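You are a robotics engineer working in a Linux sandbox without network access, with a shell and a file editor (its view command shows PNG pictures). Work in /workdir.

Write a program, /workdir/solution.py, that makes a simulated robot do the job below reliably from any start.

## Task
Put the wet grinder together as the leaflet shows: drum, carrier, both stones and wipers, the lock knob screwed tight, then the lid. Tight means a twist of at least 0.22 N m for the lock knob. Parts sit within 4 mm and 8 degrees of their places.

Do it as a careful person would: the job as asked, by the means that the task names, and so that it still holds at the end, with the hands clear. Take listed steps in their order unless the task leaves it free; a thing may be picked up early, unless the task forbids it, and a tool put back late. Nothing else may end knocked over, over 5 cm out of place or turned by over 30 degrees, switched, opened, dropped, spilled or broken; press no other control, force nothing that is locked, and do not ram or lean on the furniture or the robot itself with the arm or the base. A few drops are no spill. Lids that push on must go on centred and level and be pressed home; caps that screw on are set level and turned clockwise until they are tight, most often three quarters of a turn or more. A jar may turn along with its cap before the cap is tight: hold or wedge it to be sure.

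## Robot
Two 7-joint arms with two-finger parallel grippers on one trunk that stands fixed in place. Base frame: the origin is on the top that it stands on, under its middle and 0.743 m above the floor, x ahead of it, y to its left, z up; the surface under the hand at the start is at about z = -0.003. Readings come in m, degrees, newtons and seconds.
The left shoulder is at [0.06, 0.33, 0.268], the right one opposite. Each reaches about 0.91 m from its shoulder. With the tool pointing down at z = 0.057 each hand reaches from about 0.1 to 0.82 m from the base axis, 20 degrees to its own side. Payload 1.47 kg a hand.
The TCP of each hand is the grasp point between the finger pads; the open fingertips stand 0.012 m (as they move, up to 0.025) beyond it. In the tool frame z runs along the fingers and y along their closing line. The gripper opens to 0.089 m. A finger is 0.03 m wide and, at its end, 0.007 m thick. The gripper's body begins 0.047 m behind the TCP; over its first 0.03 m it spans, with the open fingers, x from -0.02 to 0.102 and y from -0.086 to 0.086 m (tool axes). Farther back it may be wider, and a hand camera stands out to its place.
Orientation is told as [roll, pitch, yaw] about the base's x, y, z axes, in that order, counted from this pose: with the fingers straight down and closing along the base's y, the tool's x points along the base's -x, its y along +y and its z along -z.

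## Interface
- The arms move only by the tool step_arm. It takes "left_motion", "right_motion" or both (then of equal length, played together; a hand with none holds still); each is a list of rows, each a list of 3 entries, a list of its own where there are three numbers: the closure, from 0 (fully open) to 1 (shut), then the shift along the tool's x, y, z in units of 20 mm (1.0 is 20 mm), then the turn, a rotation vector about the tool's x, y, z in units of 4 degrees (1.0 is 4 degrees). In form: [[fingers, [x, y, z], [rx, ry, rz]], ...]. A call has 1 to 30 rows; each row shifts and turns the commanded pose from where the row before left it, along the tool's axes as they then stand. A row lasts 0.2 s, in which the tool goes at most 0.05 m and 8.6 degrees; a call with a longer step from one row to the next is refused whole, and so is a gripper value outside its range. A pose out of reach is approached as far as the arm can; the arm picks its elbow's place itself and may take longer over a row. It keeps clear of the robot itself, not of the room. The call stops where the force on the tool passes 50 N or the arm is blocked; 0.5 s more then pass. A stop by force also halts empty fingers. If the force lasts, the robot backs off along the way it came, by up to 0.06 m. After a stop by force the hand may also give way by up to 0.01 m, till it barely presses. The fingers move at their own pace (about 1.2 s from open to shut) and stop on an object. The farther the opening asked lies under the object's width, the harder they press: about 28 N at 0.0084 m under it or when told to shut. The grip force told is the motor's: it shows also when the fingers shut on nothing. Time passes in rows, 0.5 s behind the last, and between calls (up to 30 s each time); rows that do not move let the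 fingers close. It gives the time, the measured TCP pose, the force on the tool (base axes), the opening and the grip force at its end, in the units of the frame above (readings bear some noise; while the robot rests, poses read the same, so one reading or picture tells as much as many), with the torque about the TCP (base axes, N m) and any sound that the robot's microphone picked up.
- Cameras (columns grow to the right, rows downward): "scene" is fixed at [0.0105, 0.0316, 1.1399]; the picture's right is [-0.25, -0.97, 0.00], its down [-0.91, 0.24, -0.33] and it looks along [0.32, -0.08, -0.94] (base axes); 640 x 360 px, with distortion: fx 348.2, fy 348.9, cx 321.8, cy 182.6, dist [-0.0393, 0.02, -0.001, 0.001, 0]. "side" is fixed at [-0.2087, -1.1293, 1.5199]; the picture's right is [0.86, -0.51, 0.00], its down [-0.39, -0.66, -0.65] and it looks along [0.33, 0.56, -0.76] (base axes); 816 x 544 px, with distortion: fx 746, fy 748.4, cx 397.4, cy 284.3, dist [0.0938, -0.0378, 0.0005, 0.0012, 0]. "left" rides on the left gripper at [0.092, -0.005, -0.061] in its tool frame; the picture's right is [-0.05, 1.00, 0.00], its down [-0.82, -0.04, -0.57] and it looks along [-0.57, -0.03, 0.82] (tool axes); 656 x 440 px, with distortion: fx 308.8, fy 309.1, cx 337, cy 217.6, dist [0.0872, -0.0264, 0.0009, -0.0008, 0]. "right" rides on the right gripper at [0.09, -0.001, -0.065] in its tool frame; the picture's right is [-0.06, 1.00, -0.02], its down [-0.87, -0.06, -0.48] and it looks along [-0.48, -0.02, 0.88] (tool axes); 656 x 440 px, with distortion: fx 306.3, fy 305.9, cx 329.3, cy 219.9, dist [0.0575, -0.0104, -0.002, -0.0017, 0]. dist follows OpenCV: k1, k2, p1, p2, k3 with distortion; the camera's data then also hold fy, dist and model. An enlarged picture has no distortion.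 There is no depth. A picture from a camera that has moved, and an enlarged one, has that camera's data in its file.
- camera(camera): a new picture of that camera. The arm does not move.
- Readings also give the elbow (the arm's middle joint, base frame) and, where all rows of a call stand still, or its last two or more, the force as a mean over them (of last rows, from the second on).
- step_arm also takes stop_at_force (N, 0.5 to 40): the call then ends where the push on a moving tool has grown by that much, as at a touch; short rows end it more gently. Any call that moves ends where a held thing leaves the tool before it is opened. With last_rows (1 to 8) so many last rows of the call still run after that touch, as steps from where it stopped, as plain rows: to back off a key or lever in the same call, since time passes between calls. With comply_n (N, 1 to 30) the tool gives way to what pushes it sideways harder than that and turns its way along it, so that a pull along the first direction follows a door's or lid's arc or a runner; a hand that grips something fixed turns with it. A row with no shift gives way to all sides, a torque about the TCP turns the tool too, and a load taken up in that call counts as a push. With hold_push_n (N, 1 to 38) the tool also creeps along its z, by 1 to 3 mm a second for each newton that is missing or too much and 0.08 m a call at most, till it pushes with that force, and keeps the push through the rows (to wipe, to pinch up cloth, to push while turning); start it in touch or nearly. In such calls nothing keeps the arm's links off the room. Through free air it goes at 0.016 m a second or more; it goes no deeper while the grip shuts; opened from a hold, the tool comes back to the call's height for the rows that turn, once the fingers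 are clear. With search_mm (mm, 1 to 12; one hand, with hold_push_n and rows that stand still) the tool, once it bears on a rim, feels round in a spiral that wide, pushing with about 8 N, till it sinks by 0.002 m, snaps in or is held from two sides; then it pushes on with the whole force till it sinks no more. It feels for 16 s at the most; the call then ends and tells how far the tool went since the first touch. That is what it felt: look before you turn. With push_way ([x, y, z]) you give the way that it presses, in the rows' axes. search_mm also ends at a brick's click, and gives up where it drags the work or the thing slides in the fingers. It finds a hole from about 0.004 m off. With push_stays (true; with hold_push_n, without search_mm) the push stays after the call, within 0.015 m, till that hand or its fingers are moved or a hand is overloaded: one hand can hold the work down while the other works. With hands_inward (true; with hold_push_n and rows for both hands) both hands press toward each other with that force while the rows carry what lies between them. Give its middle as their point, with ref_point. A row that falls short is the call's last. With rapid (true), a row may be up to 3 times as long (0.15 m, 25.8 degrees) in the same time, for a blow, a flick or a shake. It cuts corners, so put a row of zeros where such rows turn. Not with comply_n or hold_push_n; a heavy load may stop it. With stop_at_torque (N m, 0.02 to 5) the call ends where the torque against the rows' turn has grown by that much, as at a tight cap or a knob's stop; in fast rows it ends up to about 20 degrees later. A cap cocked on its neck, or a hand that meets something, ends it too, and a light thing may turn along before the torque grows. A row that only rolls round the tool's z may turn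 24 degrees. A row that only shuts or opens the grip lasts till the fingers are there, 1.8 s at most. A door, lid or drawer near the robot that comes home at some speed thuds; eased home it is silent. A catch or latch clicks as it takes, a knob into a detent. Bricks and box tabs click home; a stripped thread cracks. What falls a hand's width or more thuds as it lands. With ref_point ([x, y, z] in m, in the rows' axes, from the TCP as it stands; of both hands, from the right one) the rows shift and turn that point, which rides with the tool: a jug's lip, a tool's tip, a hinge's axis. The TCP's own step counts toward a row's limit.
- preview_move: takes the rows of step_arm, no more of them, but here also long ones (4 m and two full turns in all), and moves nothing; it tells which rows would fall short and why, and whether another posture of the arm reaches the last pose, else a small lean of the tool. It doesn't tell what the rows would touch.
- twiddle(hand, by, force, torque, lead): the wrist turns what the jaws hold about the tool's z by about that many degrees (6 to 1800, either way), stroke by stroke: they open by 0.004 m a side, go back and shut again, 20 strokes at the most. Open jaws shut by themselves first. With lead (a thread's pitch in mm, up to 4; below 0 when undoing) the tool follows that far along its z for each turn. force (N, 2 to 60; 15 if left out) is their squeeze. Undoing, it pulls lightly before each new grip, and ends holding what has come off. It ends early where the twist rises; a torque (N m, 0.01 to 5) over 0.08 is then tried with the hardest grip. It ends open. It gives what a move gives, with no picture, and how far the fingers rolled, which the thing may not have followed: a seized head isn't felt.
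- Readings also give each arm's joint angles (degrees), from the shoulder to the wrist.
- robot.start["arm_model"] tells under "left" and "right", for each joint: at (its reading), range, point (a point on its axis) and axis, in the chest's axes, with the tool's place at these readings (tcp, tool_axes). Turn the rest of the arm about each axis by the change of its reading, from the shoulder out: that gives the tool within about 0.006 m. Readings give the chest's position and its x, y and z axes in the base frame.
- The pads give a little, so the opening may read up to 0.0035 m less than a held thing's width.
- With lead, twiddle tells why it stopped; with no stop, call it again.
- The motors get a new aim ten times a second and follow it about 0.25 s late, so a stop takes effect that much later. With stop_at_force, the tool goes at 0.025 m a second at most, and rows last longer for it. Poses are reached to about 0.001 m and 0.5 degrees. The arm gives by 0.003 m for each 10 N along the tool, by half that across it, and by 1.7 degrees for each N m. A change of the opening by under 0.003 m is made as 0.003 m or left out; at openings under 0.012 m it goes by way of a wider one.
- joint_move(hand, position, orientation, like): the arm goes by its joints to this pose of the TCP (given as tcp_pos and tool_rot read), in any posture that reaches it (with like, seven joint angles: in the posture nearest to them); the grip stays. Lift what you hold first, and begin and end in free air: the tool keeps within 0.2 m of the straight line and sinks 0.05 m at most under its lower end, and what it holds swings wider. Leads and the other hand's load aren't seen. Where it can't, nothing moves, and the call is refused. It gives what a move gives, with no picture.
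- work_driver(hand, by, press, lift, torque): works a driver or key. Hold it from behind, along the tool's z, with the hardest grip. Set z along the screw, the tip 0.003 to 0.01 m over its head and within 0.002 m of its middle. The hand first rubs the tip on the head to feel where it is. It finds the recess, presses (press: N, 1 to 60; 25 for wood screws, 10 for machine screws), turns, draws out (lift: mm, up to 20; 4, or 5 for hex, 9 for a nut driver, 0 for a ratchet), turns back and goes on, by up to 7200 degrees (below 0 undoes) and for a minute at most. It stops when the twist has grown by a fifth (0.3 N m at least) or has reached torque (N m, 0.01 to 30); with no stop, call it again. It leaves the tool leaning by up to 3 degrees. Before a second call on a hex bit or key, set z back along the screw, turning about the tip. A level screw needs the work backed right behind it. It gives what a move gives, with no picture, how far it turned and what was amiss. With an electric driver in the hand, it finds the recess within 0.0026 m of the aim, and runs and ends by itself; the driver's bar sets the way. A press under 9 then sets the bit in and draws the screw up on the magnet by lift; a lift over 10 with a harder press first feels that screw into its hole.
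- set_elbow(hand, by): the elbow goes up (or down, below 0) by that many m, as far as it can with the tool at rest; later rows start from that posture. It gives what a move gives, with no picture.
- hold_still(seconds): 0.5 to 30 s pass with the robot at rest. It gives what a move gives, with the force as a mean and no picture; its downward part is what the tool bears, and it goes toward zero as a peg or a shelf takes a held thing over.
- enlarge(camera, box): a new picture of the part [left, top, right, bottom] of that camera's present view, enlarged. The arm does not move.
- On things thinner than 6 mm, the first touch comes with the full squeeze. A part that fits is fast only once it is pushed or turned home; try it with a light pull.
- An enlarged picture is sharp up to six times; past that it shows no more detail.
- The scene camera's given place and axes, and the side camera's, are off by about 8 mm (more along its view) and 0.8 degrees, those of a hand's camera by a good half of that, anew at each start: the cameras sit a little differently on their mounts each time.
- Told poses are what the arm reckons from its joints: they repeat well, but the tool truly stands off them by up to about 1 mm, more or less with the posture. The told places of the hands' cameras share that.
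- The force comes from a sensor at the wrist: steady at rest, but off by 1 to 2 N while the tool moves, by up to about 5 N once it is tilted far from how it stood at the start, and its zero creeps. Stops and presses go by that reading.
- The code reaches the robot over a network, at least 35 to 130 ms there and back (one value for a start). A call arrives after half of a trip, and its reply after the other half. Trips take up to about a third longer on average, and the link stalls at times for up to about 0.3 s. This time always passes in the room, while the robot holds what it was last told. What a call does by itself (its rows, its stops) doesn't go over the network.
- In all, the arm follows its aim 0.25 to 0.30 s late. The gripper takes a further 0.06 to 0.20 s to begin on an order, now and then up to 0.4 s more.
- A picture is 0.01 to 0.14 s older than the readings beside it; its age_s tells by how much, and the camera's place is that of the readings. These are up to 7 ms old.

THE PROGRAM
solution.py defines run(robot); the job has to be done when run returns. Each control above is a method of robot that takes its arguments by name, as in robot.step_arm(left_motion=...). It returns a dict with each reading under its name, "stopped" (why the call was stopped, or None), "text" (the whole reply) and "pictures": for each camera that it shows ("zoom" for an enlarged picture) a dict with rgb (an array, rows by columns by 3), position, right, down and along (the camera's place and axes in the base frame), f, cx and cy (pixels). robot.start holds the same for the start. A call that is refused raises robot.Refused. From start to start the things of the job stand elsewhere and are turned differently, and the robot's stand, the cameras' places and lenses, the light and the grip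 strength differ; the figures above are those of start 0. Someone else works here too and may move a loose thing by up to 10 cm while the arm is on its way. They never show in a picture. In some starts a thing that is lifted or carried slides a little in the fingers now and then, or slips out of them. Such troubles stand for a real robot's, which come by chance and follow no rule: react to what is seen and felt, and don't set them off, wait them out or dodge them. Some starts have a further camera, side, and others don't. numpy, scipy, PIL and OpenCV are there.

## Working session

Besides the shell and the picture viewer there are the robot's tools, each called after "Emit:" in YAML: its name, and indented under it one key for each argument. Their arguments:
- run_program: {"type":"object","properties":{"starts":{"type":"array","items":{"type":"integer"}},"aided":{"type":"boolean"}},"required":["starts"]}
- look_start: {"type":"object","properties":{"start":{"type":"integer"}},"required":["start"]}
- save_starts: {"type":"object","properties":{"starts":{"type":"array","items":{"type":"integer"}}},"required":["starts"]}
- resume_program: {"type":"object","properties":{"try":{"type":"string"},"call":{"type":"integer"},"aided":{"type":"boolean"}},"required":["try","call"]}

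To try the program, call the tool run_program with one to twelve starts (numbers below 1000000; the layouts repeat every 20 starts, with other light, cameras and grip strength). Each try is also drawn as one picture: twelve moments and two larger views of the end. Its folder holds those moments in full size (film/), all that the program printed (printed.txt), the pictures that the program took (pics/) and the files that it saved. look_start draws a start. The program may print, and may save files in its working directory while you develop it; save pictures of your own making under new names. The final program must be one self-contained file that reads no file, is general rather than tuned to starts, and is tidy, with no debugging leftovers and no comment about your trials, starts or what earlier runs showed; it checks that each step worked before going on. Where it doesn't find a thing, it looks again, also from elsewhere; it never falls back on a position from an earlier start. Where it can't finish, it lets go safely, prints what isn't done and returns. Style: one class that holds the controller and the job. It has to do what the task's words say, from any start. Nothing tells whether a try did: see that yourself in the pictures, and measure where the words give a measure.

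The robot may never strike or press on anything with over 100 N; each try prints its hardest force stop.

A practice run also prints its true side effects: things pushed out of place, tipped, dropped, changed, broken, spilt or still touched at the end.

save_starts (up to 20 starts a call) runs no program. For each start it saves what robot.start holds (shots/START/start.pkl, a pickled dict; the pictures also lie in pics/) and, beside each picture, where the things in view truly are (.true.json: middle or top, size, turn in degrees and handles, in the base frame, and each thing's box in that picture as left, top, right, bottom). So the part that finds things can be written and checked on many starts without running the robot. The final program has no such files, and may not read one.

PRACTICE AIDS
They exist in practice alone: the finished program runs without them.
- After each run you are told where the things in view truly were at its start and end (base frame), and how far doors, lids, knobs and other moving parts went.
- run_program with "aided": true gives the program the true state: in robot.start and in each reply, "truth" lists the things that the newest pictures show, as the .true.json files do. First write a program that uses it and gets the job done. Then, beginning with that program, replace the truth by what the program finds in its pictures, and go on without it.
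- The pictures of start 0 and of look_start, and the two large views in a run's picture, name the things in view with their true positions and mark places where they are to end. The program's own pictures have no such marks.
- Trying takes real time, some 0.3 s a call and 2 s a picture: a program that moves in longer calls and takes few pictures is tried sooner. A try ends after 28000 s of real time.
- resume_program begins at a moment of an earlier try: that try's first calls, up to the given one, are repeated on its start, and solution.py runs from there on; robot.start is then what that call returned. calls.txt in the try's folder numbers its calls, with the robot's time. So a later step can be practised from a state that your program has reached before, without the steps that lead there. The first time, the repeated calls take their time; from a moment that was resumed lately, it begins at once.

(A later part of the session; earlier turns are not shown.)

```bash
cd /workdir; sed -n 1,230p dev/body2.py
```

```text
    # ------------------------------------------------------------ planning

    def seats(self, kind):
        """The free places for a kind of part, by number."""
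        taken = [thing.seat for thing in self.fitted(kind)]
        return {number: pose(rot([0, 0, heading(host.pose[:3, 0])]), apply(host.pose, self.mm(*spot)))
                for host in self.fitted(PLACES[kind].host)
                for number, spot in enumerate(PLACES[kind].seats) if number not in taken}

    def sits(self, thing, goal):
        """Whether a thing is in a place; its seat would stop it from lying lower than that."""
        off = (thing.pose - goal)[:3, 3] * 1000
        turned = tilt("knob", thing.pose) if thing.kind == "knob" else astray(thing.kind, thing.pose, goal)
        return norm(off * [1, 1, 1 if off[2] > 0 else 0.5]) < PLACES[thing.kind].play and turned < 8

    def hover(self, T):
        return T @ shift(z=-0.06)

    def holds(self, thing):
        """The ways in which a hand might take a thing, the easiest first."""
        found, rolls = [], range(-20, 21, 10) if thing.kind == "stone" else [0]
        for point, yaws, width, depth, cost in GRIPS[thing.kind]:
            width *= self.scale
            for yaw, lean, roll in product(yaws, range(-180, 180, 9), rolls):
                at = thing.pose @ turn(x=roll) @ pose(facing(yaw), self.mm(*point)) @ turn(y=lean)
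                slope = angle(at[:3, 2], -UP)
                T = at @ shift(z=self.mm(depth) * (1 - slope / 70) - fingertip(width) / 1000)
                for hand in SIDES if slope < STEEPEST else ():
                    strain = max(self.strain(hand, T), self.strain(hand, self.hover(T)))
                    strain += 10 * max(0, norm(apply(T, [0.1, 0, -0.08])[:2] - self.shoulder[hand][:2]) - 0.5)
                    chance = self.random.uniform(0, min(max(self.tries - 2, 0), 3))
                    found.append(Bag(cost=cost + strain + abs(lean) / 20 + slope / 20 + chance, hand=hand, tool=T,
                                     width=width, awkward=cost >= AWKWARD, height=at[2, 3], gap=None))
        return cheapest(found)

    def clear(self, thing, hold):
        """Raises a hold off what the thing lies on and chooses the opening; tells whether the hand has room."""
        if hold.gap is None:
            hold.gap = 0
            spare = hold.height - 0.003 - apply(hold.tool, hand_model(round(hold.width)).solids[1])[:, 2].min()
            onward = hold.tool[:2, 0] * hold.tool[2, 0]
            raised = (shift(*onward * min(6 * up, 0.018), up) @ hold.tool for up in np.arange(0, max(spare, 0.001), 0.001))
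            T = next((T for T in raised if self.room(hold.hand, T, hold.width, thing) > 0.0015), None)
            if T is not None:
                way = [T @ shift(z=-back) for back in (0, 0.008, 0.02, 0.04)]
                way += [shift(z=up) @ self.hover(T) for up in np.arange(5) * 0.04]
                room, gap = max((min(self.room(hold.hand, step, gap) for step in way), gap)
                                for gap in (min(hold.width + 16, OPEN), hold.width + 8))
                if room > 0.001 and all(self.room(hold.hand, shift(z=up) @ T, hold.width, thing) > 0.001 for up in (0.02, 0.05, 0.1)):
                    hold.tool, hold.gap, hold.held = T, gap, inv(T) @ thing.pose
                    hold.cost += max(0, 0.005 - room) * 500
        return hold.gap > 0

    def seating(self, kind, held, goal, near=None):
        """The tool pose that brings a part to a goal; held is the part's pose in the tool's frame.

        Where the part is round, the hand stays upright (stones) or keeps the yaw of the pose near.
        """
        T = goal @ inv(held)
        if kind == "stone":
            down = inv(goal)[:3, :3] @ T[:3, 2]
            return goal @ turn(x=-heading([-down[2], down[1]])) @ inv(held)
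        if near is not None and kind in ("drum", "lid", "knob"):
            return goal @ turn(z=wrap(heading(near[:3, 1]) - heading(T[:3, 1]))) @ inv(held)
        return T

    def lowest(self, thing, hold, T):
        """How far above pose T the hand has room to let go of a thing; None if it cannot be fitted so."""
        if thing.kind == "knob" and (norm(hold.held[:2, 3]) > 0.002 or angle(hold.held[:3, 2], -UP) > 4):
            return None
        for lift in np.arange(0, self.mm(PLACES[thing.kind].slack) + 1e-4, 0.001):
            way = (shift(z=lift + more) @ T for more in (0, 0.01, 0.03))
            if all(self.room(hold.hand, step, hold.width + 4, thing) > 0.001 for step in way):
                return lift
        return None

    def effort(self, hand, T, thing, held):
        """The strain of bringing a load down to a pose."""
        if angle(T[:3, 2], -UP) > STEEPEST:
            return np.inf
        top = shift(z=max(0, self.cruise(T, thing, held) - T[2, 3])) @ T
        return max(self.strain(hand, T), self.strain(hand, top))

    def puts(self, thing, hold):
        """The ways to fit a held thing, the easiest first."""
        found = []
        for seat, goal in () if hold.awkward else self.seats(thing.kind).items():
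            for yaw in range(0, 360, 180 if PERIODS[thing.kind] == 180 else 30):
                T = self.seating(thing.kind, hold.held, goal @ turn(z=yaw))
                found.append(Bag(cost=self.effort(hold.hand, T, thing, hold.held), seat=seat, yaw=yaw, tool=T))
        for put in cheapest(found):
            lift = self.lowest(thing, hold, put.tool)
            if lift is not None:
                put.cost += lift * 100
                yield put

    def rests(self, thing, hold):
        """The ways to set a held thing down on a free spot: best upright, but a wiper flat with its head to the arm."""
        clutter, shoulder = np.vstack([STAND.cloud, self.clutter(thing)])[:, :2], self.shoulder[hold.hand]
        need = np.ptp(MODELS[thing.kind].corners, axis=0).max() * self.scale / 2 + 0.01
        free = [(norm(clutter - spot[:2]).min() - need, spot) for spot in self.spots]
        spots = sorted((abs(norm((spot - shoulder)[:2]) - 0.33) * 5 - min(gap, 0.1) * 20, list(spot))
                       for gap, spot in free if gap > 0)[:3]

        def rate(cost, T):
            if thing.kind == "wiper":
                cost += angle((T @ hold.held)[:3, 2], (shoulder - T[:3, 3]) * [1, 1, 0]) / 10
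            else:
                cost += tilt(thing.kind, T @ hold.held) / 4
            return Bag(cost=cost + self.effort(hold.hand, T, thing, hold.held), tool=T)

        found = []
        for lean in range(-54, 55, 6):
            T = pose(DOWN) @ turn(y=lean)
            corners = self.corners(thing, T @ hold.held)
            T = shift(*-corners.mean(0)[:2], -corners[:, 2].min()) @ T
            if apply(T, hand_model(round(hold.width)).corners)[:, 2].min() > 0.001:
                for cost, spot in spots:
                    found += cheapest(rate(cost, shift(*spot) @ turn(z=yaw) @ T) for yaw in range(0, 360, 30))[:1]
        for rest in cheapest(found):
            way = [self.hover(rest.tool), *(shift(z=up) @ rest.tool for up in (0.002, 0.05, 0.1, 0.15))]
            if all(self.room(hold.hand, step, hold.width + 8, thing) > 0.002 for step in way):
                yield rest

    def reachable(self, thing, hold, options):
        """The first of a few ways to put a held thing that the arm can go."""
        return next((put for put in islice(options(thing, hold), 3)
                     if self.reaches(hold.hand, [put.tool], thing, hold.held)), None)

    def plan(self, things):
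        """Chooses one of the things and a hold by which it can be fitted or, failing that, set down better."""
        holds = sorted(((thing, hold) for thing in things for hold in self.holds(thing)), key=lambda pair: pair[1].cost)
        for options in (self.puts, self.rests):
            ways = []
            for thing, hold in holds:
                if len(ways) >= 10 and hold.cost > min(way.cost for way in ways):
                    break
                if self.clear(thing, hold):
                    ways += [Bag(cost=hold.cost + put.cost, thing=thing, hold=hold) for put in islice(options(thing, hold), 1)]
            for way in cheapest(ways)[:15]:
                thing, hold = way.thing, way.hold
                if (self.reaches(hold.hand, [self.hover(hold.tool), hold.tool], thing, hold.held)
                        and self.reachable(thing, hold, options)):
                    note("plan", thing.kind, hold.hand, options.__name__, way.cost, hold.width, hold.gap, self.polar(hold.hand, hold.tool))
                    return thing, hold
        return things[self.tries % len(things)], None

    # ------------------------------------------------------------ checking

    def measure(self, hand, thing, spread, points=None, frame=None):
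        """Takes a thing's pose anew from a hand's picture; tells whether it is about where it was."""
        view = self.look(hand, self.corners(thing) if points is None else points)
        T, share = self.refine(thing, [view], thing.pose, spread, 5, frame)
        show(self, [view], thing, T, "measure", share)
        if share > 0.55:
            thing.pose = T
        return share > 0.55

    def holding(self, thing):
        return self.gap(thing.hand) > thing.hold.width / 2

    def measure_hold(self, thing):
        """Measures how a thing lies in the fingers; tells whether the picture agrees with any such hold."""
        if not self.holding(thing):
            raise self.lost(thing, "slipped out of the fingers")
        tool, view = self.tool(thing.hand), self.look(thing.hand, self.corners(thing))
        pads = shift(z=0.015)
        starts = [pads @ nudge([x, 0, z, 0, pitch, 0]) @ inv(pads) @ thing.pose
                  for x, z, pitch in product((0, -6, 6), (0, 7), (0, -12, 12))]
        starts += [thing.pose @ turn(z=30)] * (thing.kind == "knob")
        best, most = None, 0
        for number, start in enumerate(starts):
            spread = [3, 0.3, 3, 0.5, 5, 5 if thing.kind == "knob" else 0.5]
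            T, share = self.refine(thing, [view], tool @ start, spread, 5, pose(tool[:3, :3], (tool @ start)[:3, 3]))
            if share > most + (0.04 if number else 0):
                best, most = T, share
            if most > 0.8:
                break
        show(self, [view], thing, tool @ thing.pose if best is None else best, "hold", most)
        if most > 0.55:
            thing.pose = thing.hold.held = inv(tool) @ best
        return most > 0.55

    def feel_stone(self, hand, goal):
        """Whether the shut fingers find the top of a stone where it belongs."""
        self.grip(hand, 0)

        def over():
            return apply(self.tool(hand), hand_model(0).corners)[:, 2].min() - goal[2, 3] - self.mm(23.1)

        start = self.tool(hand)
        touched = self.move(hand, shift(z=-over() - 0.005) @ start, 0.002, stop_at_force=3)
        off = over()
        note("felt", touched, off * 1000)
        self.move(hand, start, 0.008)
        return bool(touched) and abs(off) < 0.0035

    # ------------------------------------------------------------ handling

    def pick(self, thing, hold):
        hand = hold.hand
        self.grip(hand, hold.gap)
        self.travel(hand, self.hover(hold.tool))
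        standing = tilt(thing.kind, thing.pose) < 1
        if not self.measure(hand, thing, [3, 3, 0.4, 0.3, 0.3, 3] if standing else [3, 3, 1, 2, 2, 3]):
            raise self.lost(thing, "is no longer where it was")
        T = thing.pose @ inv(hold.held)
        self.settle(hand, self.hover(T))
        self.move(hand, T, 0.004, stop_at_force=5)
        if norm((self.tool(hand) - T)[:3, 3]) < 0.004:
            self.grip(hand, 0)
            self.stay(hand, 2)
            thing.hand, thing.hold, thing.pose = hand, hold, inv(self.tool(hand)) @ thing.pose
            note("grip", self.gap(hand), hold.width, self.now[hand + "_gripper_force"], self.now[hand + "_contact_force"])
            if abs(self.gap(hand) - hold.width) < 6.5 and self.measure_hold(thing):
                return
            self.grip(hand, hold.gap)
        self.forget(thing)
        self.move(hand, self.hover(self.tool(hand)), 0.008)
        raise RuntimeError(f"the fingers missed the {thing.kind}")

    def drag(self, thing):
        """Draws a thing that no hand can take into the open, with the shut fingers on top of it."""
        corners, clutter = self.corners(thing), np.vstack([STAND.cloud, self.clutter(thing)])[:, :2]
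        top = corners[corners[:, 2] > corners[:, 2].max() - 0.0015].mean(0)
        ways = [rot([0, 0, yaw])[:, 0] for yaw in range(0, 360, 15)]
        way = max(ways, key=lambda way: sum(norm(clutter - (top + way * far)[:2]).min() for far in (0.01, 0.03, 0.05)))
        options = []
        for hand, yaw, lean, aside in product(SIDES, range(0, 360, 30), (0, 15, 30), (0, 0.01)):
```

```bash
cd /workdir; sed -n 230,440p dev/body2.py; cat dev/tail.py; cat dev/hook_drop.py; cat dev/resume.py; cat dev/t14.py; cat dev/lg.sh
```

```text
        for hand, yaw, lean, aside in product(SIDES, range(0, 360, 30), (0, 15, 30), (0, 0.01)):
            T = pose(facing(yaw, lean * np.cross(UP, way)), top + way * aside) @ shift(z=-fingertip(0) / 1000)
            if abs(way @ T[:3, 1]) * aside < 0.003:
                options.append(Bag(cost=self.strain(hand, T) + lean / 15 + aside * 100, hand=hand, tool=T))
        for option in cheapest(options):
            hand, T = option.hand, option.tool
            steps = [shift(*way * far + UP * up) @ T for far in (0, 0.02, 0.04) for up in (0, 0.03, 0.06)]
            if all(self.room(hand, step, 0, thing) > 0.002 for step in steps) and self.visit(hand, shift(z=0.2) @ T):
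                self.grip(hand, 0)
                self.move(hand, shift(z=0.03) @ T)
                self.move(hand, shift(z=-0.004) @ T, 0.002, stop_at_force=2)
                self.move(hand, shift(*way * 0.04) @ self.tool(hand), 0.003, hold_push_n=4, push_way=list(-T[2, :3]))
                note("dragged", way, self.polar(hand, T), self.now[hand + "_contact_force"])
                self.move(hand, shift(z=0.06) @ self.tool(hand))
                break
        raise self.lost(thing, "could not be taken where it lay")

    def lift(self, thing):
        """Lifts a thing straight up or, where the arm is too cramped for that, back the way the hand came."""
        hand, start = thing.hand, self.tool(thing.hand)
        stopped = self.move(hand, shift(z=0.04) @ start, 0.006, stop_at_force=30)
        if not stopped and self.tool(hand)[2, 3] < start[2, 3] + 0.035:
            stopped = self.move(hand, self.hover(self.tool(hand)), 0.006, stop_at_force=10)
        note("lifted", self.gap(hand), self.now[hand + "_contact_force"], stopped)
        if stopped:
            self.stay(hand, 8)
        if not self.holding(thing):
            raise self.lost(thing, "slipped out of the fingers")
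        if stopped:
            self.let_go(thing)
            raise RuntimeError(f"the {thing.kind} is caught")

    def let_go(self, thing):
        """Opens, draws back and forgets the thing, which may settle anyhow."""
        hand, thing.home = thing.hand, self.where(thing)
        self.forget(thing)
        self.grip(hand, thing.hold.gap)
        self.move(hand, self.hover(self.tool(hand)), 0.008)

    def set_down(self, thing):
        rest = self.reachable(thing, thing.hold, self.rests)
        T = rest.tool if rest else thing.hold.tool
        note("set down", thing.kind, rest and rest.cost, tilt(thing.kind, T @ thing.pose), self.polar(thing.hand, T))
        self.travel(thing.hand, shift(z=0.04) @ T)
        self.move(thing.hand, shift(z=-0.01) @ T, 0.003, stop_at_force=4)
        self.let_go(thing)

    def lower(self, thing, put, search):
        """One try at bringing a thing down into its place; gives the goal if it went in or left the fingers."""
        hand, kind, place = thing.hand, thing.kind, PLACES[thing.kind]
        if not self.measure_hold(thing):
            thing.hold.awkward = True
            raise RuntimeError(f"the {kind} has shifted in the fingers")
        host = self.fitted(place.host)[0]
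        if kind not in ("drum", "carrier"):
            host.pose = host.home
            thread = apply(host.pose @ sized(self.scale), MODELS["base"].solids[3]) if kind == "knob" else None
            self.measure(hand, host, WOBBLE[host.kind], thread, host.pose @ shift(z=self.mm(72)))
        goal = self.seats(kind)[put.seat] @ turn(z=put.yaw)
        T = self.seating(kind, thing.pose, goal, put.tool)
        lift = self.lowest(thing, thing.hold, T)
        if lift is None:
            thing.hold.awkward = self.tries > 2
            raise RuntimeError(f"the {kind} cannot be fitted as it is held")
        top, bottom = T[2, 3] + self.mm(place.entry) + 0.012, T[2, 3] + (lift if place.slack else -0.003)

        def level(z):
            return shift(z=z - self.tool(hand)[2, 3]) @ self.tool(hand)

        def done():
            return not self.holding(thing) or self.tool(hand)[2, 3] - T[2, 3] < self.mm(place.taken)

        self.settle(hand, shift(z=top - T[2, 3]) @ T)
        stopped = self.move(hand, shift(z=bottom - T[2, 3]) @ T, 0.002, stop_at_force=6)
        note("lowered", kind, lift, stopped, (inv(goal) @ self.where(thing))[:3, 3] * 1000, self.now[hand + "_contact_force"], self.now[hand + "_moment"])
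        if search and not done():
            self.stay(hand, 2, hold_push_n=8, search_mm=4, push_way=list(-self.tool(hand)[2, :3]))
            note("searched", self.now["text"][:300])
            if not done():
                self.move(hand, level(bottom), 0.002, stop_at_force=6)
            note("lowered", kind, (inv(goal) @ self.where(thing))[:3, 3] * 1000, self.now[hand + "_contact_force"])
        if done():
            return goal
        self.move(hand, level(top), 0.005, stop_at_force=30)
        return None

    def tighten(self, knob):
        """Starts the knob on its thread, takes it at the full depth again and turns till it takes the full twist."""
        hand, slid = knob.hand, (knob.pose - inv(knob.hold.tool) @ knob.home)[2, 3]
        for by in (360, *[1800] * 8):
            reply = self.call("twiddle", hand=hand, by=by, lead=PITCH, torque=TORQUE)
            note("twiddle", reply["fingers rolled"], reply["stopped"], self.tool(hand)[:3, 3] * 1000, slid * 1000, self.gap(hand))
            self.closure[hand], self.asked[hand] = max(0, 1 - self.gap(hand) / OPEN), self.tool(hand)
            if reply["stopped"]:
                return "rose to the torque" in reply["stopped"]
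            if by == 360 and slid > 0.002:
                self.move(hand, self.tool(hand) @ shift(z=slid), 0.002, stop_at_force=3)
        return False

    def secure(self, thing, seat, goal):
        """Screws or presses a thing home, lets go and checks that it sits."""
        hand, kind, fast = thing.hand, thing.kind, True
        gripped = self.holding(thing)
        if kind == "knob":
            fast = gripped and self.tighten(thing)
        elif kind == "lid":
            fast = gripped and not self.stay(hand, 8, hold_push_n=15)
            note("pressed", (inv(goal) @ self.where(thing))[:3, 3] * 1000, self.now[hand + "_contact_force"])
        thing.pose, thing.home, thing.hand, thing.seat = goal, goal, None, seat
        if gripped:
            self.grip(hand, max(thing.hold.width, self.gap(hand)) + 4)
        self.move(hand, shift(z=0.04) @ self.tool(hand), 0.005)
        felt = kind == "stone" and self.feel_stone(hand, goal)
        self.move(hand, shift(z=0.04) @ self.tool(hand))
        self.grip(hand, OPEN)
        if kind == "knob":
            thing.pose = goal @ turn(z=heading((inv(goal) @ self.tool(hand))[:3, 0]))
        seen = self.measure(hand, thing, [2, 2, 2, 1, 1, 10 if kind == "knob" else 2])
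        seen = felt if kind == "stone" else seen and self.sits(thing, goal)
        thing.pose = goal
        if not (fast and seen):
            raise self.lost(thing, "did not go home")

    def on_thread(self, thing):
        """Whether the thing is the knob and already sits on the shaft."""
        seat = self.seats("knob").get(0)
        off = (self.where(thing) - seat)[:3, 3]
        return thing.kind == "knob" and norm(off[:2]) < 0.003 and off[2] < self.mm(PLACES["knob"].taken)

    def install(self, kind):
        """Takes a part, unless one is held already, and fits it or sets it down so that it can be fitted."""
        thing = next((thing for thing in self.things if thing.hand), None)
        if thing is None:
            loose = [thing for thing in self.loose() if thing.kind == kind]
            if not loose:
                raise LookupError(f"not found: {', '.join(self.missing())}")
            thing, hold = self.plan(loose)
            if hold is None:
                return self.drag(thing)
            self.pick(thing, hold)
            if kind == "knob" and self.on_thread(thing):
                return self.secure(thing, 0, self.seats(kind)[0])
            self.lift(thing)
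        put = self.reachable(thing, thing.hold, self.puts)
        if put is None:
            return self.set_down(thing)
        self.travel(thing.hand, shift(z=self.mm(PLACES[thing.kind].entry) + 0.012) @ put.tool)
        for attempt in range(3):
            goal = self.lower(thing, put, attempt > 0 and thing.kind != "stone")
            if goal is not None:
                return self.secure(thing, put.seat, goal)
        thing.hold.awkward = True
        raise RuntimeError(f"the {thing.kind} does not go in")

    # ------------------------------------------------------------ the order of work

    def to_do(self):
        return [kind for number, kind in enumerate(ORDER) if len(self.fitted(kind)) <= ORDER[:number].count(kind)]

    def take_stock(self):
        """After a mishap: opens empty hands a little and, unless a part is still held, forgets all loose ones."""
        for hand in SIDES:
            if self.closure[hand] == 1:
                self.stay(hand, 8)
                if self.load(hand) and not self.holding(self.load(hand)):
                    self.forget(self.load(hand))
                if not self.load(hand):
                    self.grip(hand, self.gap(hand) + 12)
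        if not any(self.load(hand) for hand in SIDES):
            for thing in self.loose():
                self.forget(thing)

    def assemble(self):
        """Fits the parts in their order, trying again after a mishap."""
        fewest = len(ORDER)
        while self.to_do() and self.tries < PATIENCE:
            self.tries += 1
            try:
                self.survey()
                if self.to_do():
                    self.install(self.to_do()[0])
            except (RuntimeError, self.robot.Refused) as mishap:
                print(f"Trying again: {mishap}")
                note("MISHAP", str(mishap))
                self.take_stock()
            if len(self.to_do()) < fewest:
                fewest, self.tries = len(self.to_do()), 0

    def run(self):
        try:
            self.assemble()
        except LookupError as problem:
            print(f"Giving up: {problem}")
        for hand in SIDES:
            try:
                if self.load(hand):
                    self.set_down(self.load(hand))
                self.park(hand)
            except (RuntimeError, self.robot.Refused) as problem:
                print(f"The {hand} hand is not put away: {problem}")
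        print(f"Not fitted: {', '.join(self.to_do())}" if self.to_do() else "The grinder is assembled.")


def run(robot):
    Grinder(robot).run()


# ---- dev tail
import pickle,time
np.set_printoptions(suppress=True,linewidth=200,precision=2)
COUNT=[0,0]
def note(*a): print('[%d]'%COUNT[1],*[round(float(x),4) if isinstance(x,(float,np.floating)) else x[:75] if isinstance(x,str) and x.startswith('stopped in') else x for x in a],file=open('log.txt','a'))
def show(g,views,thing,T,tag,share):
    ims=[]
    for view in views[:2]:
        im=(255*(view.rgb/255.)**0.7).astype(np.uint8)[...,::-1].copy()
        for p in outline(view,MODELS[thing.kind],inv(g.eye(view))@T@sized(g.scale))[1]: cv2.circle(im,(int(p[0]*16),int(p[1]*16)),10,(0,255,0),-1,cv2.LINE_AA,4)
        ims.append(cv2.resize(im[::-1,::-1],(656,440)))
    im=np.hstack(ims); cv2.putText(im,'%s %s %.2f'%(tag,thing.kind,share),(5,22),0,.8,(0,255,255),2)
    cv2.imwrite('v%03d_%s_%s.jpg'%(COUNT[0],tag,thing.kind),im)
    if thing.pose is None: d=np.r_[T[:3,3]*1000,tilt(thing.kind,T),heading(T[:3,0])]
    else:
        W=g.where(thing); A=g.tool(thing.hand)[:3,:3] if thing.hand else np.eye(3); d=np.r_[A.T@(T-W)[:3,3]*1000,A.T@rotvec(T@inv(W))]
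    note('v%03d'%COUNT[0],tag,thing.kind,'share %.2f'%share,d); COUNT[0]+=1
    if share<0.7 or tag=='rejected' or (tag=='found' and tilt(thing.kind,T)>10):
        for v in views: v.image=None; v.screens=[]
        pickle.dump(dict(views=views,T=T,thing=thing,state={k:v for k,v in vars(g).items() if k not in('robot','lens','now')},now={k:v for k,v in g.now.items() if k!='pictures'}),open('d%03d.pkl'%(COUNT[0]-1),'wb'))
        for v in views: v.image=cv2.GaussianBlur(np.sqrt(v.rgb.astype(np.float32)/255),(0,0),0.8)
_call=Grinder.call
def call(self,control,**k):
    r=_call(self,control,**k)
    for key in r:
        if ('sound' in key or 'heard' in key) and r[key]: note('SOUND',r[key])
    if control=='step_arm' and r['stopped'] and ('stop_at_force' not in k or 'limit' in r['stopped']): note('STOP',r['stopped'][8:140])
    return r
Grinder.call=call
class Counted:
    def __init__(s,r): s._r=r
    def __getattr__(s,k):
        f=getattr(s._r,k)
        if k in('start','Refused'): return f
        def g(**a): COUNT[1]+=1; return f(**a)
        return g
_install=Grinder.install
def install(self,kind):
    pickle.dump({k:v for k,v in vars(self).items() if k not in('robot','lens','now')},open('state%04d.pkl'%COUNT[1],'wb'))
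    note('== install',kind,'try',self.tries,'cpu %.0f'%time.process_time()); return _install(self,kind)
Grinder.install=install
def setup(g): pass
def run(robot):
    import traceback
    t=time.time(); g=Grinder(Counted(robot))
    try: setup(g); g.run()
    except Exception:
        note('EXC',traceback.format_exc()[-900:]); print('EXC',traceback.format_exc()[-300:])
    note('real',time.time()-t,'cpu',time.process_time())

DROPS=['carrier','stone','wiper','wiper','knob','lid']
_lift=Grinder.lift
def lift(self,thing):
    _lift(self,thing)
    key=(thing.kind,len(self.fitted(thing.kind)))
    done=vars(self).setdefault('dropped',[])
    if key in done or key[1]>=DROPS.count(thing.kind): return
    put=self.reachable(thing,thing.hold,self.puts)
    if put is None: return
    done.append(key); h=thing.hand
    rng=np.random.default_rng(int(self.scale*1e7)+len(done)); frac=0.07 if thing.kind=='stone' else rng.uniform(0.05,0.6)
    play=self.play
    def part(hand,path,**k):
        del self.play
        play(hand,path[:int(len(path)*frac)+1]); self.grip(hand,self.gap(hand)+4); self.stay(hand,3); self.grip(hand,0)
        note('DEVDROP',thing.kind,frac,self.tool(hand)[:3,3]*1000)
        raise RuntimeError('dev drop of the '+thing.kind)
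    self.make_room(h); self.play=part
    self.sweep(h,shift(z=self.mm(PLACES[thing.kind].entry)+0.012)@put.tool)
Grinder.lift=lift
# usage: resume.py RUNDIR CALL [extra hook files]  -> builds solution.py that resumes from stateCALL.pkl
import sys,pickle,json,base64,subprocess,zlib
run,call=sys.argv[1],int(sys.argv[2])
st=open(f'../runs/{run}/state{call:04d}.pkl','rb').read()
open('hook_tmp.py','w').write(f'''
import base64,zlib
def run(robot):
    import traceback
    t=time.time(); g=Grinder.__new__(Grinder); g.robot=Counted(robot); g.now={{}}; COUNT[1]={call}
    vars(g).update(pickle.loads(zlib.decompress(base64.b64decode({base64.b64encode(zlib.compress(st))!r})))); g.tries=0
    g.lens={{h:make_view(robot.camera(camera=h)['pictures'][h]) for h in SIDES}}
    for x in g.things:
        if not hasattr(x,'home'): x.home=x.pose
    g.call('hold_still',seconds=0.5)
    for k,v in dict(asked={{h:g.tool(h) for h in SIDES}},traces=[],unseen=[]).items(): vars(g).setdefault(k,v)
    try: setup(g); g.run()
    except Exception:
        note('EXC',traceback.format_exc()[-900:]); print('EXC',traceback.format_exc()[-300:])
    note('real',time.time()-t,'cpu',time.process_time())
''')
subprocess.run(['./build.sh','hook_tmp.py',*[a for a in sys.argv[3:] if a.endswith('.py')]])
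import off,json
from off import *
from t11 import picviews
R='../runs/028_start9'
def ld(n,R=R):
    d=pickle.load(open(f'{R}/d{n:03d}.pkl','rb')); g=Grinder.__new__(Grinder); vars(g).update(d['state']); g.now=d['now']
    for v in d['views']: v.image=cv2.GaussianBlur(np.sqrt(v.rgb.astype(np.float32)/255),(0,0),0.8)
    return g,d
if __name__=='__main__':
  m=MODELS['lid']; w0=m.weight.copy(); rim=norm(m.points[:,:2])>.05
  for w in (1,.3,.1,.03):
    m.weight=w0*np.where(rim,w,1); print('w',w)
    g,d=ld(96); g.now=dict(g.now); V=picviews(R,g,0,999); k=[i for i,v in enumerate(V) if norm((v.told-d['views'][0].told)[:3,3])<1e-4][-1]+1
    v=V[k]; v.hand='right'; v.gap=OPEN; v.tool=v.told@inv(g.mount['right']); lid=g.load('right'); lid.hand=None; lid.pose=goal=g.seats('lid')[0]
    T,s=g.refine(lid,[v],goal,[2,2,2,1,1,2],5); print('  after',(T-goal)[:3,3]*1000,'%.1f %.2f'%(tilt('lid',T),s),goal[:3,3]*1000)
    for n in (98,100,102):
        g,d=ld(n); LOG.clear(); T=g.identify(d['thing'],d['views'],apply(goal,g.mm(0,0,37)),('lid',))
        if T is None: print('  none'); continue
        sh=max(l[4] for l in LOG if l[0]=='guess')
        g,d=ld(n+1); U,s=g.refine(d['thing'],d['views'],T,[3,3,.4,.3,.3,3],5)
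        print('  found',T[:3,3]*1000,'%.1f %.2f'%(tilt('lid',T),sh),'meas',U[:3,3]*1000,'%.2f'%s)
#!/bin/sh
# compact log view: lg.sh RUNDIR [pattern]
grep -v "guess\|blob" /workdir/runs/$1/log.txt | grep "${2:-.}" | sed 's/stopped in row \([0-9]*\) ([a-z]* hand): the force on the tool changed by as much as *w*/F\1/; s/  */ /g; s/\[ /[/g; s/ \]/]/g; s/ share / /' | cut -c1-${3:-150}
```

```bash
cd /workdir/dev; cat off.py t11.py t13.py mc.py; ls ../runs | tr '\n' ' '; df -h /workdir | tail -1
```

```text
# offline harness: builds the module from the dev files and gives a Grinder without a robot
import pickle,glob,sys,time
src=''.join(open('/workdir/dev/'+f).read() for f in ('core.py','shapes.py','body.py','body2.py'))
exec(compile(src,'sol','exec'))
np.set_printoptions(suppress=True,linewidth=180,precision=2)
LOG=[]
def note(*a): LOG.append(a)
def show(*a): pass
RUNS=sorted(glob.glob('../runs/009_start*'))+sorted(glob.glob('../runs/008_start*'))
CAL=pickle.load(open('cal.pkl','rb'))
NAMES={'base':'wet grinder base','drum':'grinder drum','lid':'grinder lid','carrier':'roller carrier','knob':'lock knob','stone':'roller stone','wiper':'batter wiper','holder':'roller holder'}
def load(run):
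    D=pickle.load(open(run+'/data.pkl','rb')); V=[]
    for e in D['views']:
        p=dict(e['pic']);p['rgb']=cv2.imdecode(p['rgb'],1)
        if 'dist' in p and np.any(p['dist']):
            K=np.array([[p['f'],0,p['cx']-.5],[0,p['fy'],p['cy']-.5],[0,0,1]]);K2=K.copy();K2[1,1]=p['f']
            mx,my=cv2.initUndistortRectifyMap(K,np.array(p['dist']),None,K2,p['rgb'].shape[1::-1],cv2.CV_32F)
            p['rgb']=cv2.remap(p['rgb'],mx,my,cv2.INTER_LINEAR,borderMode=cv2.BORDER_REPLICATE)
        v=make_view(p); v.hand=e['hand'];v.name=e['name'];v.gap=e['gap']*1000; v.tool=v.told@inv(D['mount'][v.hand]); V.append(v)
    g=Grinder.__new__(Grinder); g.mount=D['mount']; he,B,s=CAL[run]
    g.error={h:nudge(he[h]) for h in he}; g.scale=s; g.table=B[2,3]; g.things=[]
    g.shoulder={'left':np.array([.06,.33,.268]),'right':np.array([.06,-.33,.268])}
    T={}
    for kind,name in NAMES.items():
        T[kind]=[pose(rot([0,0,t['yaw']]),[*t['centre'][:2],{'stone':t['centre'][2],'wiper':t['foot_top_z'][1]}.get(kind,g.table)]) for t in D['truth'].get(name,[])]
    T['base']=[B]
    return g,V,T
def draw(g,v,items):
    im=(255*(v.rgb/255.)**0.7).astype(np.uint8)[...,::-1].copy()
    for kind,T in items:
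        for p in outline(v,MODELS[kind],inv(g.eye(v))@T@sized(g.scale))[1]: cv2.circle(im,(int(p[0]*16),int(p[1]*16)),10,(0,255,0),-1,cv2.LINE_AA,4)
    return im
def tile(ims,cols,out='m.png',sc=1,flip=True):
    ims=[cv2.resize(i[::-1,::-1] if flip else i,None,fx=sc,fy=sc,interpolation=cv2.INTER_AREA) for i in ims]
    h=max(i.shape[0] for i in ims);w=max(i.shape[1] for i in ims)
    W=np.zeros(((len(ims)+cols-1)//cols*h,cols*w,3),np.uint8)
    for k,i in enumerate(ims): W[(k//cols)*h:(k//cols)*h+i.shape[0],(k%cols)*w:(k%cols)*w+i.shape[1]]=i if i.ndim==3 else i[...,None]
    cv2.imwrite(out,W)
import off,json
from off import *
def picviews(r,g,lo,hi):
    V=[]
    for f in sorted(glob.glob(r+'/pics/*_zoom.json'))[lo:hi]:
        p=json.load(open(f)); p['rgb']=cv2.imread(f[:-4]+'png')[...,::-1]; V.append(make_view(p))
    return V
def fromstate(f):
    g=Grinder.__new__(Grinder); vars(g).update(pickle.load(open(f,'rb'))); return g
if __name__=='__main__':
  for r,x in (('../runs/017_start137',[3.5,-12.65,3.51,2.52,2.75]),('../runs/017_start132',[-22.06,-16.77,1.79,-3.72,7.23])):
    g=fromstate(sorted(glob.glob(r+'/state*'))[0]); B=g.things[0].pose@sized(g.scale); th=g.things[0]; g.things=[]
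    start=B@inv(nudge([*x[:3],0,0,x[3]])@sized(1+x[4]/100)); g.error={h:np.eye(4) for h in SIDES}
    n=len(open(r+'/log.txt').read().split('calibrated')[1].split('] [')[1].split(']')[0].split())
    V=picviews(r,g,4,4+n); views,fingers=[],[]; last=None
    for k,v in enumerate(V):
        v.hand='right' if k>=n-9 else 'left'; v.gap=OPEN; v.tool=v.told@inv(g.mount[v.hand])
        (fingers if last is not None and norm((last-v.told)[:3,3])<.002 else views).append(v); last=v.told
    for v in views: g.screen(v,th)
    best=g.solve_calibration(start,views,fingers); out=['%.1f/%.2f'%(heading(best.base[:3,0]),best.share)]
    for yaw in (0,-6,6,-12,12,0):
        o=g.solve_calibration(best.base@turn(z=yaw),views,fingers); out.append('%.1f/%.2f'%(heading(o.base[:3,0]),o.share)); best=max(best,o,key=lambda r:r.share)
    print(len(views),len(fingers),out)
# plan on all saved states; compare with the previous result
import off,sys,os
from off import *
from t11 import fromstate
part=int(sys.argv[1]); fs=sorted(glob.glob('../runs/01[47]_start*/state*.pkl'))[part::2]; out={}
old=pickle.load(open('plans%d.pkl'%part,'rb')) if os.path.exists('plans%d.pkl'%part) else None
for f in fs:
    g=fromstate(f); g.reaches=lambda *a,**k:True
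    if any(t.hand for t in g.things): continue
    L=[t for t in g.loose() if t.kind==g.to_do()[0]]
    if not L: continue
    out[f]=LOG[-1][1:] if g.plan(L)[1] is not None else (L[0].kind,'none','none',99)
    if old and (old[f][1:3]!=out[f][1:3] or abs(old[f][3]-out[f][3])>.01): print(f[8:],old[f],out[f])
print(len(out),sum(v[2]!='puts' for v in out.values()))
if not old: pickle.dump(out,open('plans%d.pkl'%part,'wb'))
# Monte-Carlo of the planner for dropped parts
import off,sys
from off import *
from t11 import fromstate
rng=np.random.default_rng(int(sys.argv[3]) if len(sys.argv)>3 else 0)
def rests_of(kind):
    m=MODELS[kind]; H=ConvexHull(m.corners)
    vol=[ConvexHull(s) for s in m.solids]; com=sum(v.volume*s[v.vertices].mean(0) for v,s in zip(vol,m.solids))/sum(v.volume for v in vol)
    out=[]
    for eq in np.unique(np.round(H.equations,4),axis=0):
        d=-(eq[:3]@com+eq[3]); p=com+eq[:3]*d
        if (H.equations[:,:3]@p+H.equations[:,3]).max()<1e-4 and all(angle(eq[:3],o)>20 for o in out): out.append(eq[:3])
    return out
def drop(g,th,downs):
    m=MODELS[th.kind]; a=th.pose[:3,3]; b=g.known('base')[0].pose[:3,3]
    while True:
        R=rot([0,0,rng.uniform(0,360)])@(np.eye(3) if th.kind=='stone' else align(downs[rng.integers(len(downs))]+1e-6,-UP))
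        p=a+(b-a)*rng.uniform(0,1)**2+rng.normal(0,.04,3); T=pose(R,p); T[2,3]+=g.table-g.corners(th,T)[:,2].min()
        ok=lambda T:g.apart(m,shift(z=.001)@T@sized(g.scale),th)>0.0002
        if not ok(T): continue
        if th.kind=='stone':
            for k in range(int(rng.uniform(0,100))):
                if not ok(T@shift(y=.002)):
                    for j in range(30):
                        c=[T@turn(z=s)@shift(y=.001) for s in (3,-3)]; c=[x for x in c if ok(x)]
                        if not c: break
                        T=c[0]
                    break
                T=T@shift(y=.002)
        return T
if __name__=='__main__':
    kind=sys.argv[1]; downs=rests_of(kind); print(np.array(downs)) if kind!='stone' else 0
    states=[]
    for f in sorted(glob.glob('../runs/01[47]_start*/state*.pkl')):
        g=fromstate(f)
        if g.to_do() and g.to_do()[0]==kind and not any(t.hand for t in g.things) and not g.missing(): states.append(f)
    res=[]; bad=[]
    for n in range(int(sys.argv[2])):
        f=states[rng.integers(len(states))]; g=fromstate(f); g.reaches=lambda *a,**k:True; g.traces=[]
        th=[t for t in g.known(kind) if t.seat is None][0]; th.pose=th.home=drop(g,th,downs); t0=time.time()
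        try:
            if g.plan([th])[1] is None: raise RuntimeError
            r=LOG[-1][3]
        except RuntimeError:
            r='FAIL'; bad.append((f,kind,th.pose))
            near=min(((clearance(MODELS[o.kind],apply(inv(o.pose@sized(g.scale)),g.corners(th)),.2),o.kind) for o in g.things))
            print(f[8:20],th.pose[:3,3]*1000,'tilt %.0f'%tilt(kind,th.pose),'near %.0f %s'%(near[0]*1000,near[1]),'stand %.0f'%(1000*clearance(STAND,g.corners(th),.2)),len(g.holds(th)),'%.0fs'%(time.time()-t0))
        res.append(r)
    print(kind,{r:res.count(r) for r in set(res)}); pickle.dump(bad,open('bad_%s.pkl'%kind,'wb'))
002_start0 003_start0 004_start0 005_start0 006_start0 007_start27 007_start32 008_start27 008_start32 009_start40 009_start41 009_start43 009_start44 009_start45 009_start46 009_start49 009_start51 009_start52 009_start59 010_start0 011_start1 011_start2 011_start3 011_start4 011_start5 011_start7 011_start8 011_start9 012_start0 012_start3 012_start5 012_start9 013_start0 014_start106 014_start107 014_start108 014_start110 014_start111 014_start112 014_start113 014_start114 014_start115 014_start117 014_start118 014_start119 015_start117 016_start117 017_start127 017_start132 017_start133 017_start136 017_start137 017_start138 018_start132 019_start132 020_start0 020_start1 020_start2 020_start7 021_start1 022_start1 023_start1 024_start1 025_start132 026_start132 027_start132 028_start2 028_start3 028_start5 028_start9 029_start132 /dev/vda        252G  3.7G   78G   5% /
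```

```bash
cd /workdir/dev; for r in ../runs/017_* ../runs/014_start10[678] ../runs/028_start9; do echo $r; ./lg.sh $(basename $r) "lid\|pressed" 130 | head -14; done
```

```text
../runs/017_start127
[66] v001 rejected lid 0.09 [386.33 -649.92 2.11 5.33 0.36]
[72] v002 rejected lid 0.13 [392.93 -655.33 -0.85 1.81 -0.15]
[78] v003 rejected lid 0.12 [375.76 -665.82 49.02 153.32 -139.14]
[84] v004 rejected lid 0.00 [372.93 -523.16 221.95 3.57 4.26]
[153] v012 found lid 0.95 [582.45 -544.36 -6.63 0.21 2.2]
[337] == install lid try 1 cpu 45
[339] plan lid right puts 0.6688 25.3932 41.3932 [0.56 -22.29 0.05 54.49 -0. 0.]
[342] v047 measure lid 0.95 [-0.26 0.21 -0.99 -0.03 0.08 0.06]
[347] v048 hold lid 0.91 [0.19 0.42 0.5 0.01 -0.01 -0.03]
[352] v049 hold lid 0.90 [-0.18 0.36 -0.14 -0.11 0.07 0.]
[355] lowered lid 0.0 None [0.3 -0.26 -0.86] [0.9, -0.8, 1.8] [0.09, 0.11, -0.01]
[356] pressed [-0.43 -0.39 -0.96] [-3.1, -0.5, 13.6]
[361] v051 measure lid 0.91 [0.22 0.27 -0.67 0.11 -0.17 0.29]
../runs/017_start132
[70] v001 found lid 0.97 [465.13 -476.82 -8.39 0.04 2.12]
[317] == install lid try 1 cpu 54
[319] plan lid right puts 0.0088 26.2887 42.2887 [0.43 -19.93 0.05 232.06 0. 0.]
[322] v042 measure lid 0.93 [-0.55 1.03 -0.39 0.03 -0.13 0.46]
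[327] v043 hold lid 0.91 [0.46 -0.23 0.32 0.03 -0.09 -0.03]
[331] v044 hold lid 0.93 [0.02 -0.23 -0.17 -0.02 0. -0.04]
[335] lowered lid 0.0 F14[0.68 -0.97 0.16] [-0.4, -0.6, 0.2] [0.09, -0.18, -0.04]
[336] pressed [2.34 -0.96 -0.23] [-4.8, -1.8, 14.7]
[341] v046 measure lid 0.88 [2.03 0.32 -0.4 0.01 -0.15 0.07]
../runs/017_start133
[71] v001 rejected lid 0.12 [296.44 -605.48 42.96 157.43 131.93]
[78] v002 found lid 0.98 [554.99 -509.3 -9.16 0.24 -0.47]
[306] == install lid try 1 cpu 36
[308] plan lid right puts 0.2424 25.1456 41.1456 [0.53 -19.9 0.05 289.42 -0. -0.]
[311] v043 measure lid 0.95 [-0.23 -0.71 -1.51 0.01 -0.06 0.06]
[317] v044 hold lid 0.90 [-0.08 -0.2 -0.01 0.02 -0.04 0.01]
[321] v045 hold lid 0.91 [-0.03 0.24 0.38 -0.01 -0.03 0.03]
[324] lowered lid 0.0 None [0.14 1.06 -1.5] [-0.5, -0.7, 3.1] [0.09, 0.0, 0.1]
[325] pressed [0.26 1.2 -1.5] [-6.9, -3.6, 15.3]
[330] v047 measure lid 0.89 [0.26 0.81 -1.4 0.05 0.02 -0.16]
../runs/017_start136
[74] v001 found lid 0.96 [487.97 -254.02 -5.86 0.31 -1.23]
[299] == install lid try 1 cpu 34
[301] plan lid right puts 0.1593 23.1786 39.1786 [0.43 10.07 0.05 108.7 -0. 0.]
[304] v042 measure lid 0.98 [-0.48 -0.09 -1.45 -0.05 -0.15 -0.13]
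[309] v043 hold lid 0.94 [0.09 -0.19 0.29 0.01 -0.13 0.02]
[314] v044 hold lid 0.92 [-0.19 0.13 -0.2 -0.24 0.04 0.06]
[317] lowered lid 0.0 F15[0.02 -0.51 -1.3] [-1.5, 0.3, 0.4] [0.06, -0.23, -0.04]
[318] pressed [0.02 -0.61 -1.3] [-6.7, -6.2, 14.6]
[323] v046 measure lid 0.78 [1.04 0.4 -3.07 -0.59 -0.97 -0.36]
../runs/017_start137
[75] v001 found lid 0.97 [419.36 -206.36 -7.42 0.12 -1.53]
../runs/017_start138
[75] v001 found lid 0.92 [382.92 -268.36 -7.51 0.05 -1.47]
[428] == install lid try 1 cpu 65
[430] plan lid right puts 0.2718 25.1786 41.1786 [0.33 10.79 0.05 167.74 -0. -0.]
[433] v058 measure lid 0.93 [0.19 -0.08 -0.57 -0.13 -0.14 -0.11]
[438] v059 hold lid 0.91 [0.17 -0.23 0.15 -0.04 -0.09 -0.02]
[442] v060 hold lid 0.86 [0.11 0.05 -0.32 0.02 0.03 -0.04]
[445] lowered lid 0.0 F14[0.27 -0.4 0.12] [0.0, 0.2, 0.2] [-0.03, 0.03, 0.02]
[446] pressed [0.27 -0.4 0.12] [-0.7, -5.8, 14.0]
[451] v062 measure lid 0.90 [0.22 -0.32 0.06 0.02 -0.17 -0.09]
../runs/014_start106
[75] v001 rejected lid 0.19 [140.66 -342.63 75.78 131.15 -21.89]
[82] v002 rejected lid 0.44 [363.35 -447. -11.88 4.82 0.07]
[88] v003 found lid 0.93 [358.14 -442.16 -5.83 0.51 2.1]
[391] == install lid try 1 cpu 41
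[393] plan lid right puts 0.0288 23.0849 39.0849 [0.32 -20.58 0.05 172.68 0. -0.]
[397] v047 measure lid 0.96 [0.17 0. -0.43 -0.06 -0.03 0.46]
[405] v048 hold lid 0.97 [0.13 0.47 0.1 -0.07 -0.12 -0.02]
[410] v049 hold lid 0.89 [0.2 -0.01 0.23 0.13 0.08 0.04]
[416] lowered lid 0.0 None [0.58 -0.23 -0.27] [-1.0, -1.4, 4.1] [0.04, 0.04, 0.04]
[417] pressed [0.65 -0.59 -0.27] [-2.1, -4.1, 14.1]
[422] v051 measure lid 0.94 [0.09 0.64 -0.24 0.2 0.12 -0.04]
../runs/014_start107
[67] v001 rejected lid 0.15 [369.05 -671.58 81.63 122.93 108.04]
[74] v002 rejected lid 0.38 [579.92 -542.83 45.01 165.67 12.88]
[80] v003 rejected lid 0.19 [367.13 -676.51 76.79 128.05 72.25]
[86] v004 rejected lid 0.25 [392.96 -616.41 89.38 114.62 -169.66]
[156] v011 rejected lid 0.28 [394.5 -682.58 83.59 112.05 -113.27]
[163] v012 rejected lid 0.35 [574.54 -539.41 37.4 161.61 113.21]
[171] v013 rejected lid 0.26 [389.02 -615.01 203.85 109.57 115.66]
[179] v014 rejected lid 0.22 [413.05 -637.59 114.3 90.89 30.11]
[203] v015 rejected lid 0.31 [587.38 -563.47 46.95 150.16 63.65]
[209] v016 rejected lid 0.28 [567.33 -530.36 44.37 154.13 48.52]
[215] v017 rejected lid 0.19 [538.73 -549.86 71.39 53.79 10.5]
[222] v018 rejected lid 0.23 [455.39 -531.25 245.4 87.17 50.88]
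../runs/014_start108
[66] v001 rejected lid 0.17 [469.99 -626.94 82.96 122.35 15.96]
[73] v002 rejected lid 0.19 [474.84 -649.9 70.52 128.86 -1.11]
[79] v003 rejected lid 0.20 [466.43 -632.28 82.04 123.27 -34.89]
[86] v004 found lid 0.95 [589.56 -537.07 -8.96 0.28 1.77]
[348] == install lid try 1 cpu 55
[350] plan lid right puts 0.7117 24.8567 40.8567 [0.57 -21.35 0.05 53.12 -0. 0.]
[354] v046 measure lid 0.94 [-0.32 -0.25 -1.04 -0. -0.1 0.07]
[362] v047 hold lid 0.91 [0.21 -0.26 0.13 -0.01 -0.11 0.01]
[367] v048 hold lid 0.93 [-0.28 -0.09 0.17 -0.09 0.19 0.08]
[373] lowered lid 0.0 None [-0.71 -0.4 -1.31] [0.4, 0.9, 4.2] [-0.06, 0.15, -0.07]
[374] pressed [-1.71 -0.67 -1.32] [-1.6, -0.7, 14.2]
[379] v050 measure lid 0.88 [1.6 0.33 -1.19 0.02 -0.17 -0.5]
../runs/028_start9
[73] v001 rejected lid 0.09 [193.17 -331.67 42.47 157.19 -137.15]
[80] v002 found lid 0.90 [401.13 -286.01 -9.15 0.33 1.35]
[213] v021 found lid 0.89 [401.19 -285.62 -9.17 0.41 1.21]
[274] v029 found lid 0.88 [401.35 -285.87 -9.32 0.32 1.17]
[411] v049 found lid 0.90 [401.15 -285.78 -8.92 0.29 1.25]
[468] v058 found lid 0.87 [401.38 -285.69 -8.63 0.23 1.04]
[569] v070 found lid 0.93 [401.47 -285.8 -9.09 0.36 1.34]
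[740] == install lid try 1 cpu 156
[743] plan lid right puts 0.1578 25.6062 41.6062 [0.34 7.38 0.05 173.96 0. 0.]
[746] v090 measure lid 0.95 [0.07 0.62 -0.42 -0.06 -0.1 0.01]
[751] v091 hold lid 0.93 [-0.05 -0. 0.11 -0.03 -0.04 -0.02]
[757] DEVDROP lid 0.0638 [400.9 -283.1 128.1]
[757] MISHAP dev drop of the lid
[766] v092 found lid 0.87 [401.35 -284.79 -8.58 0.21 -2.09]
```

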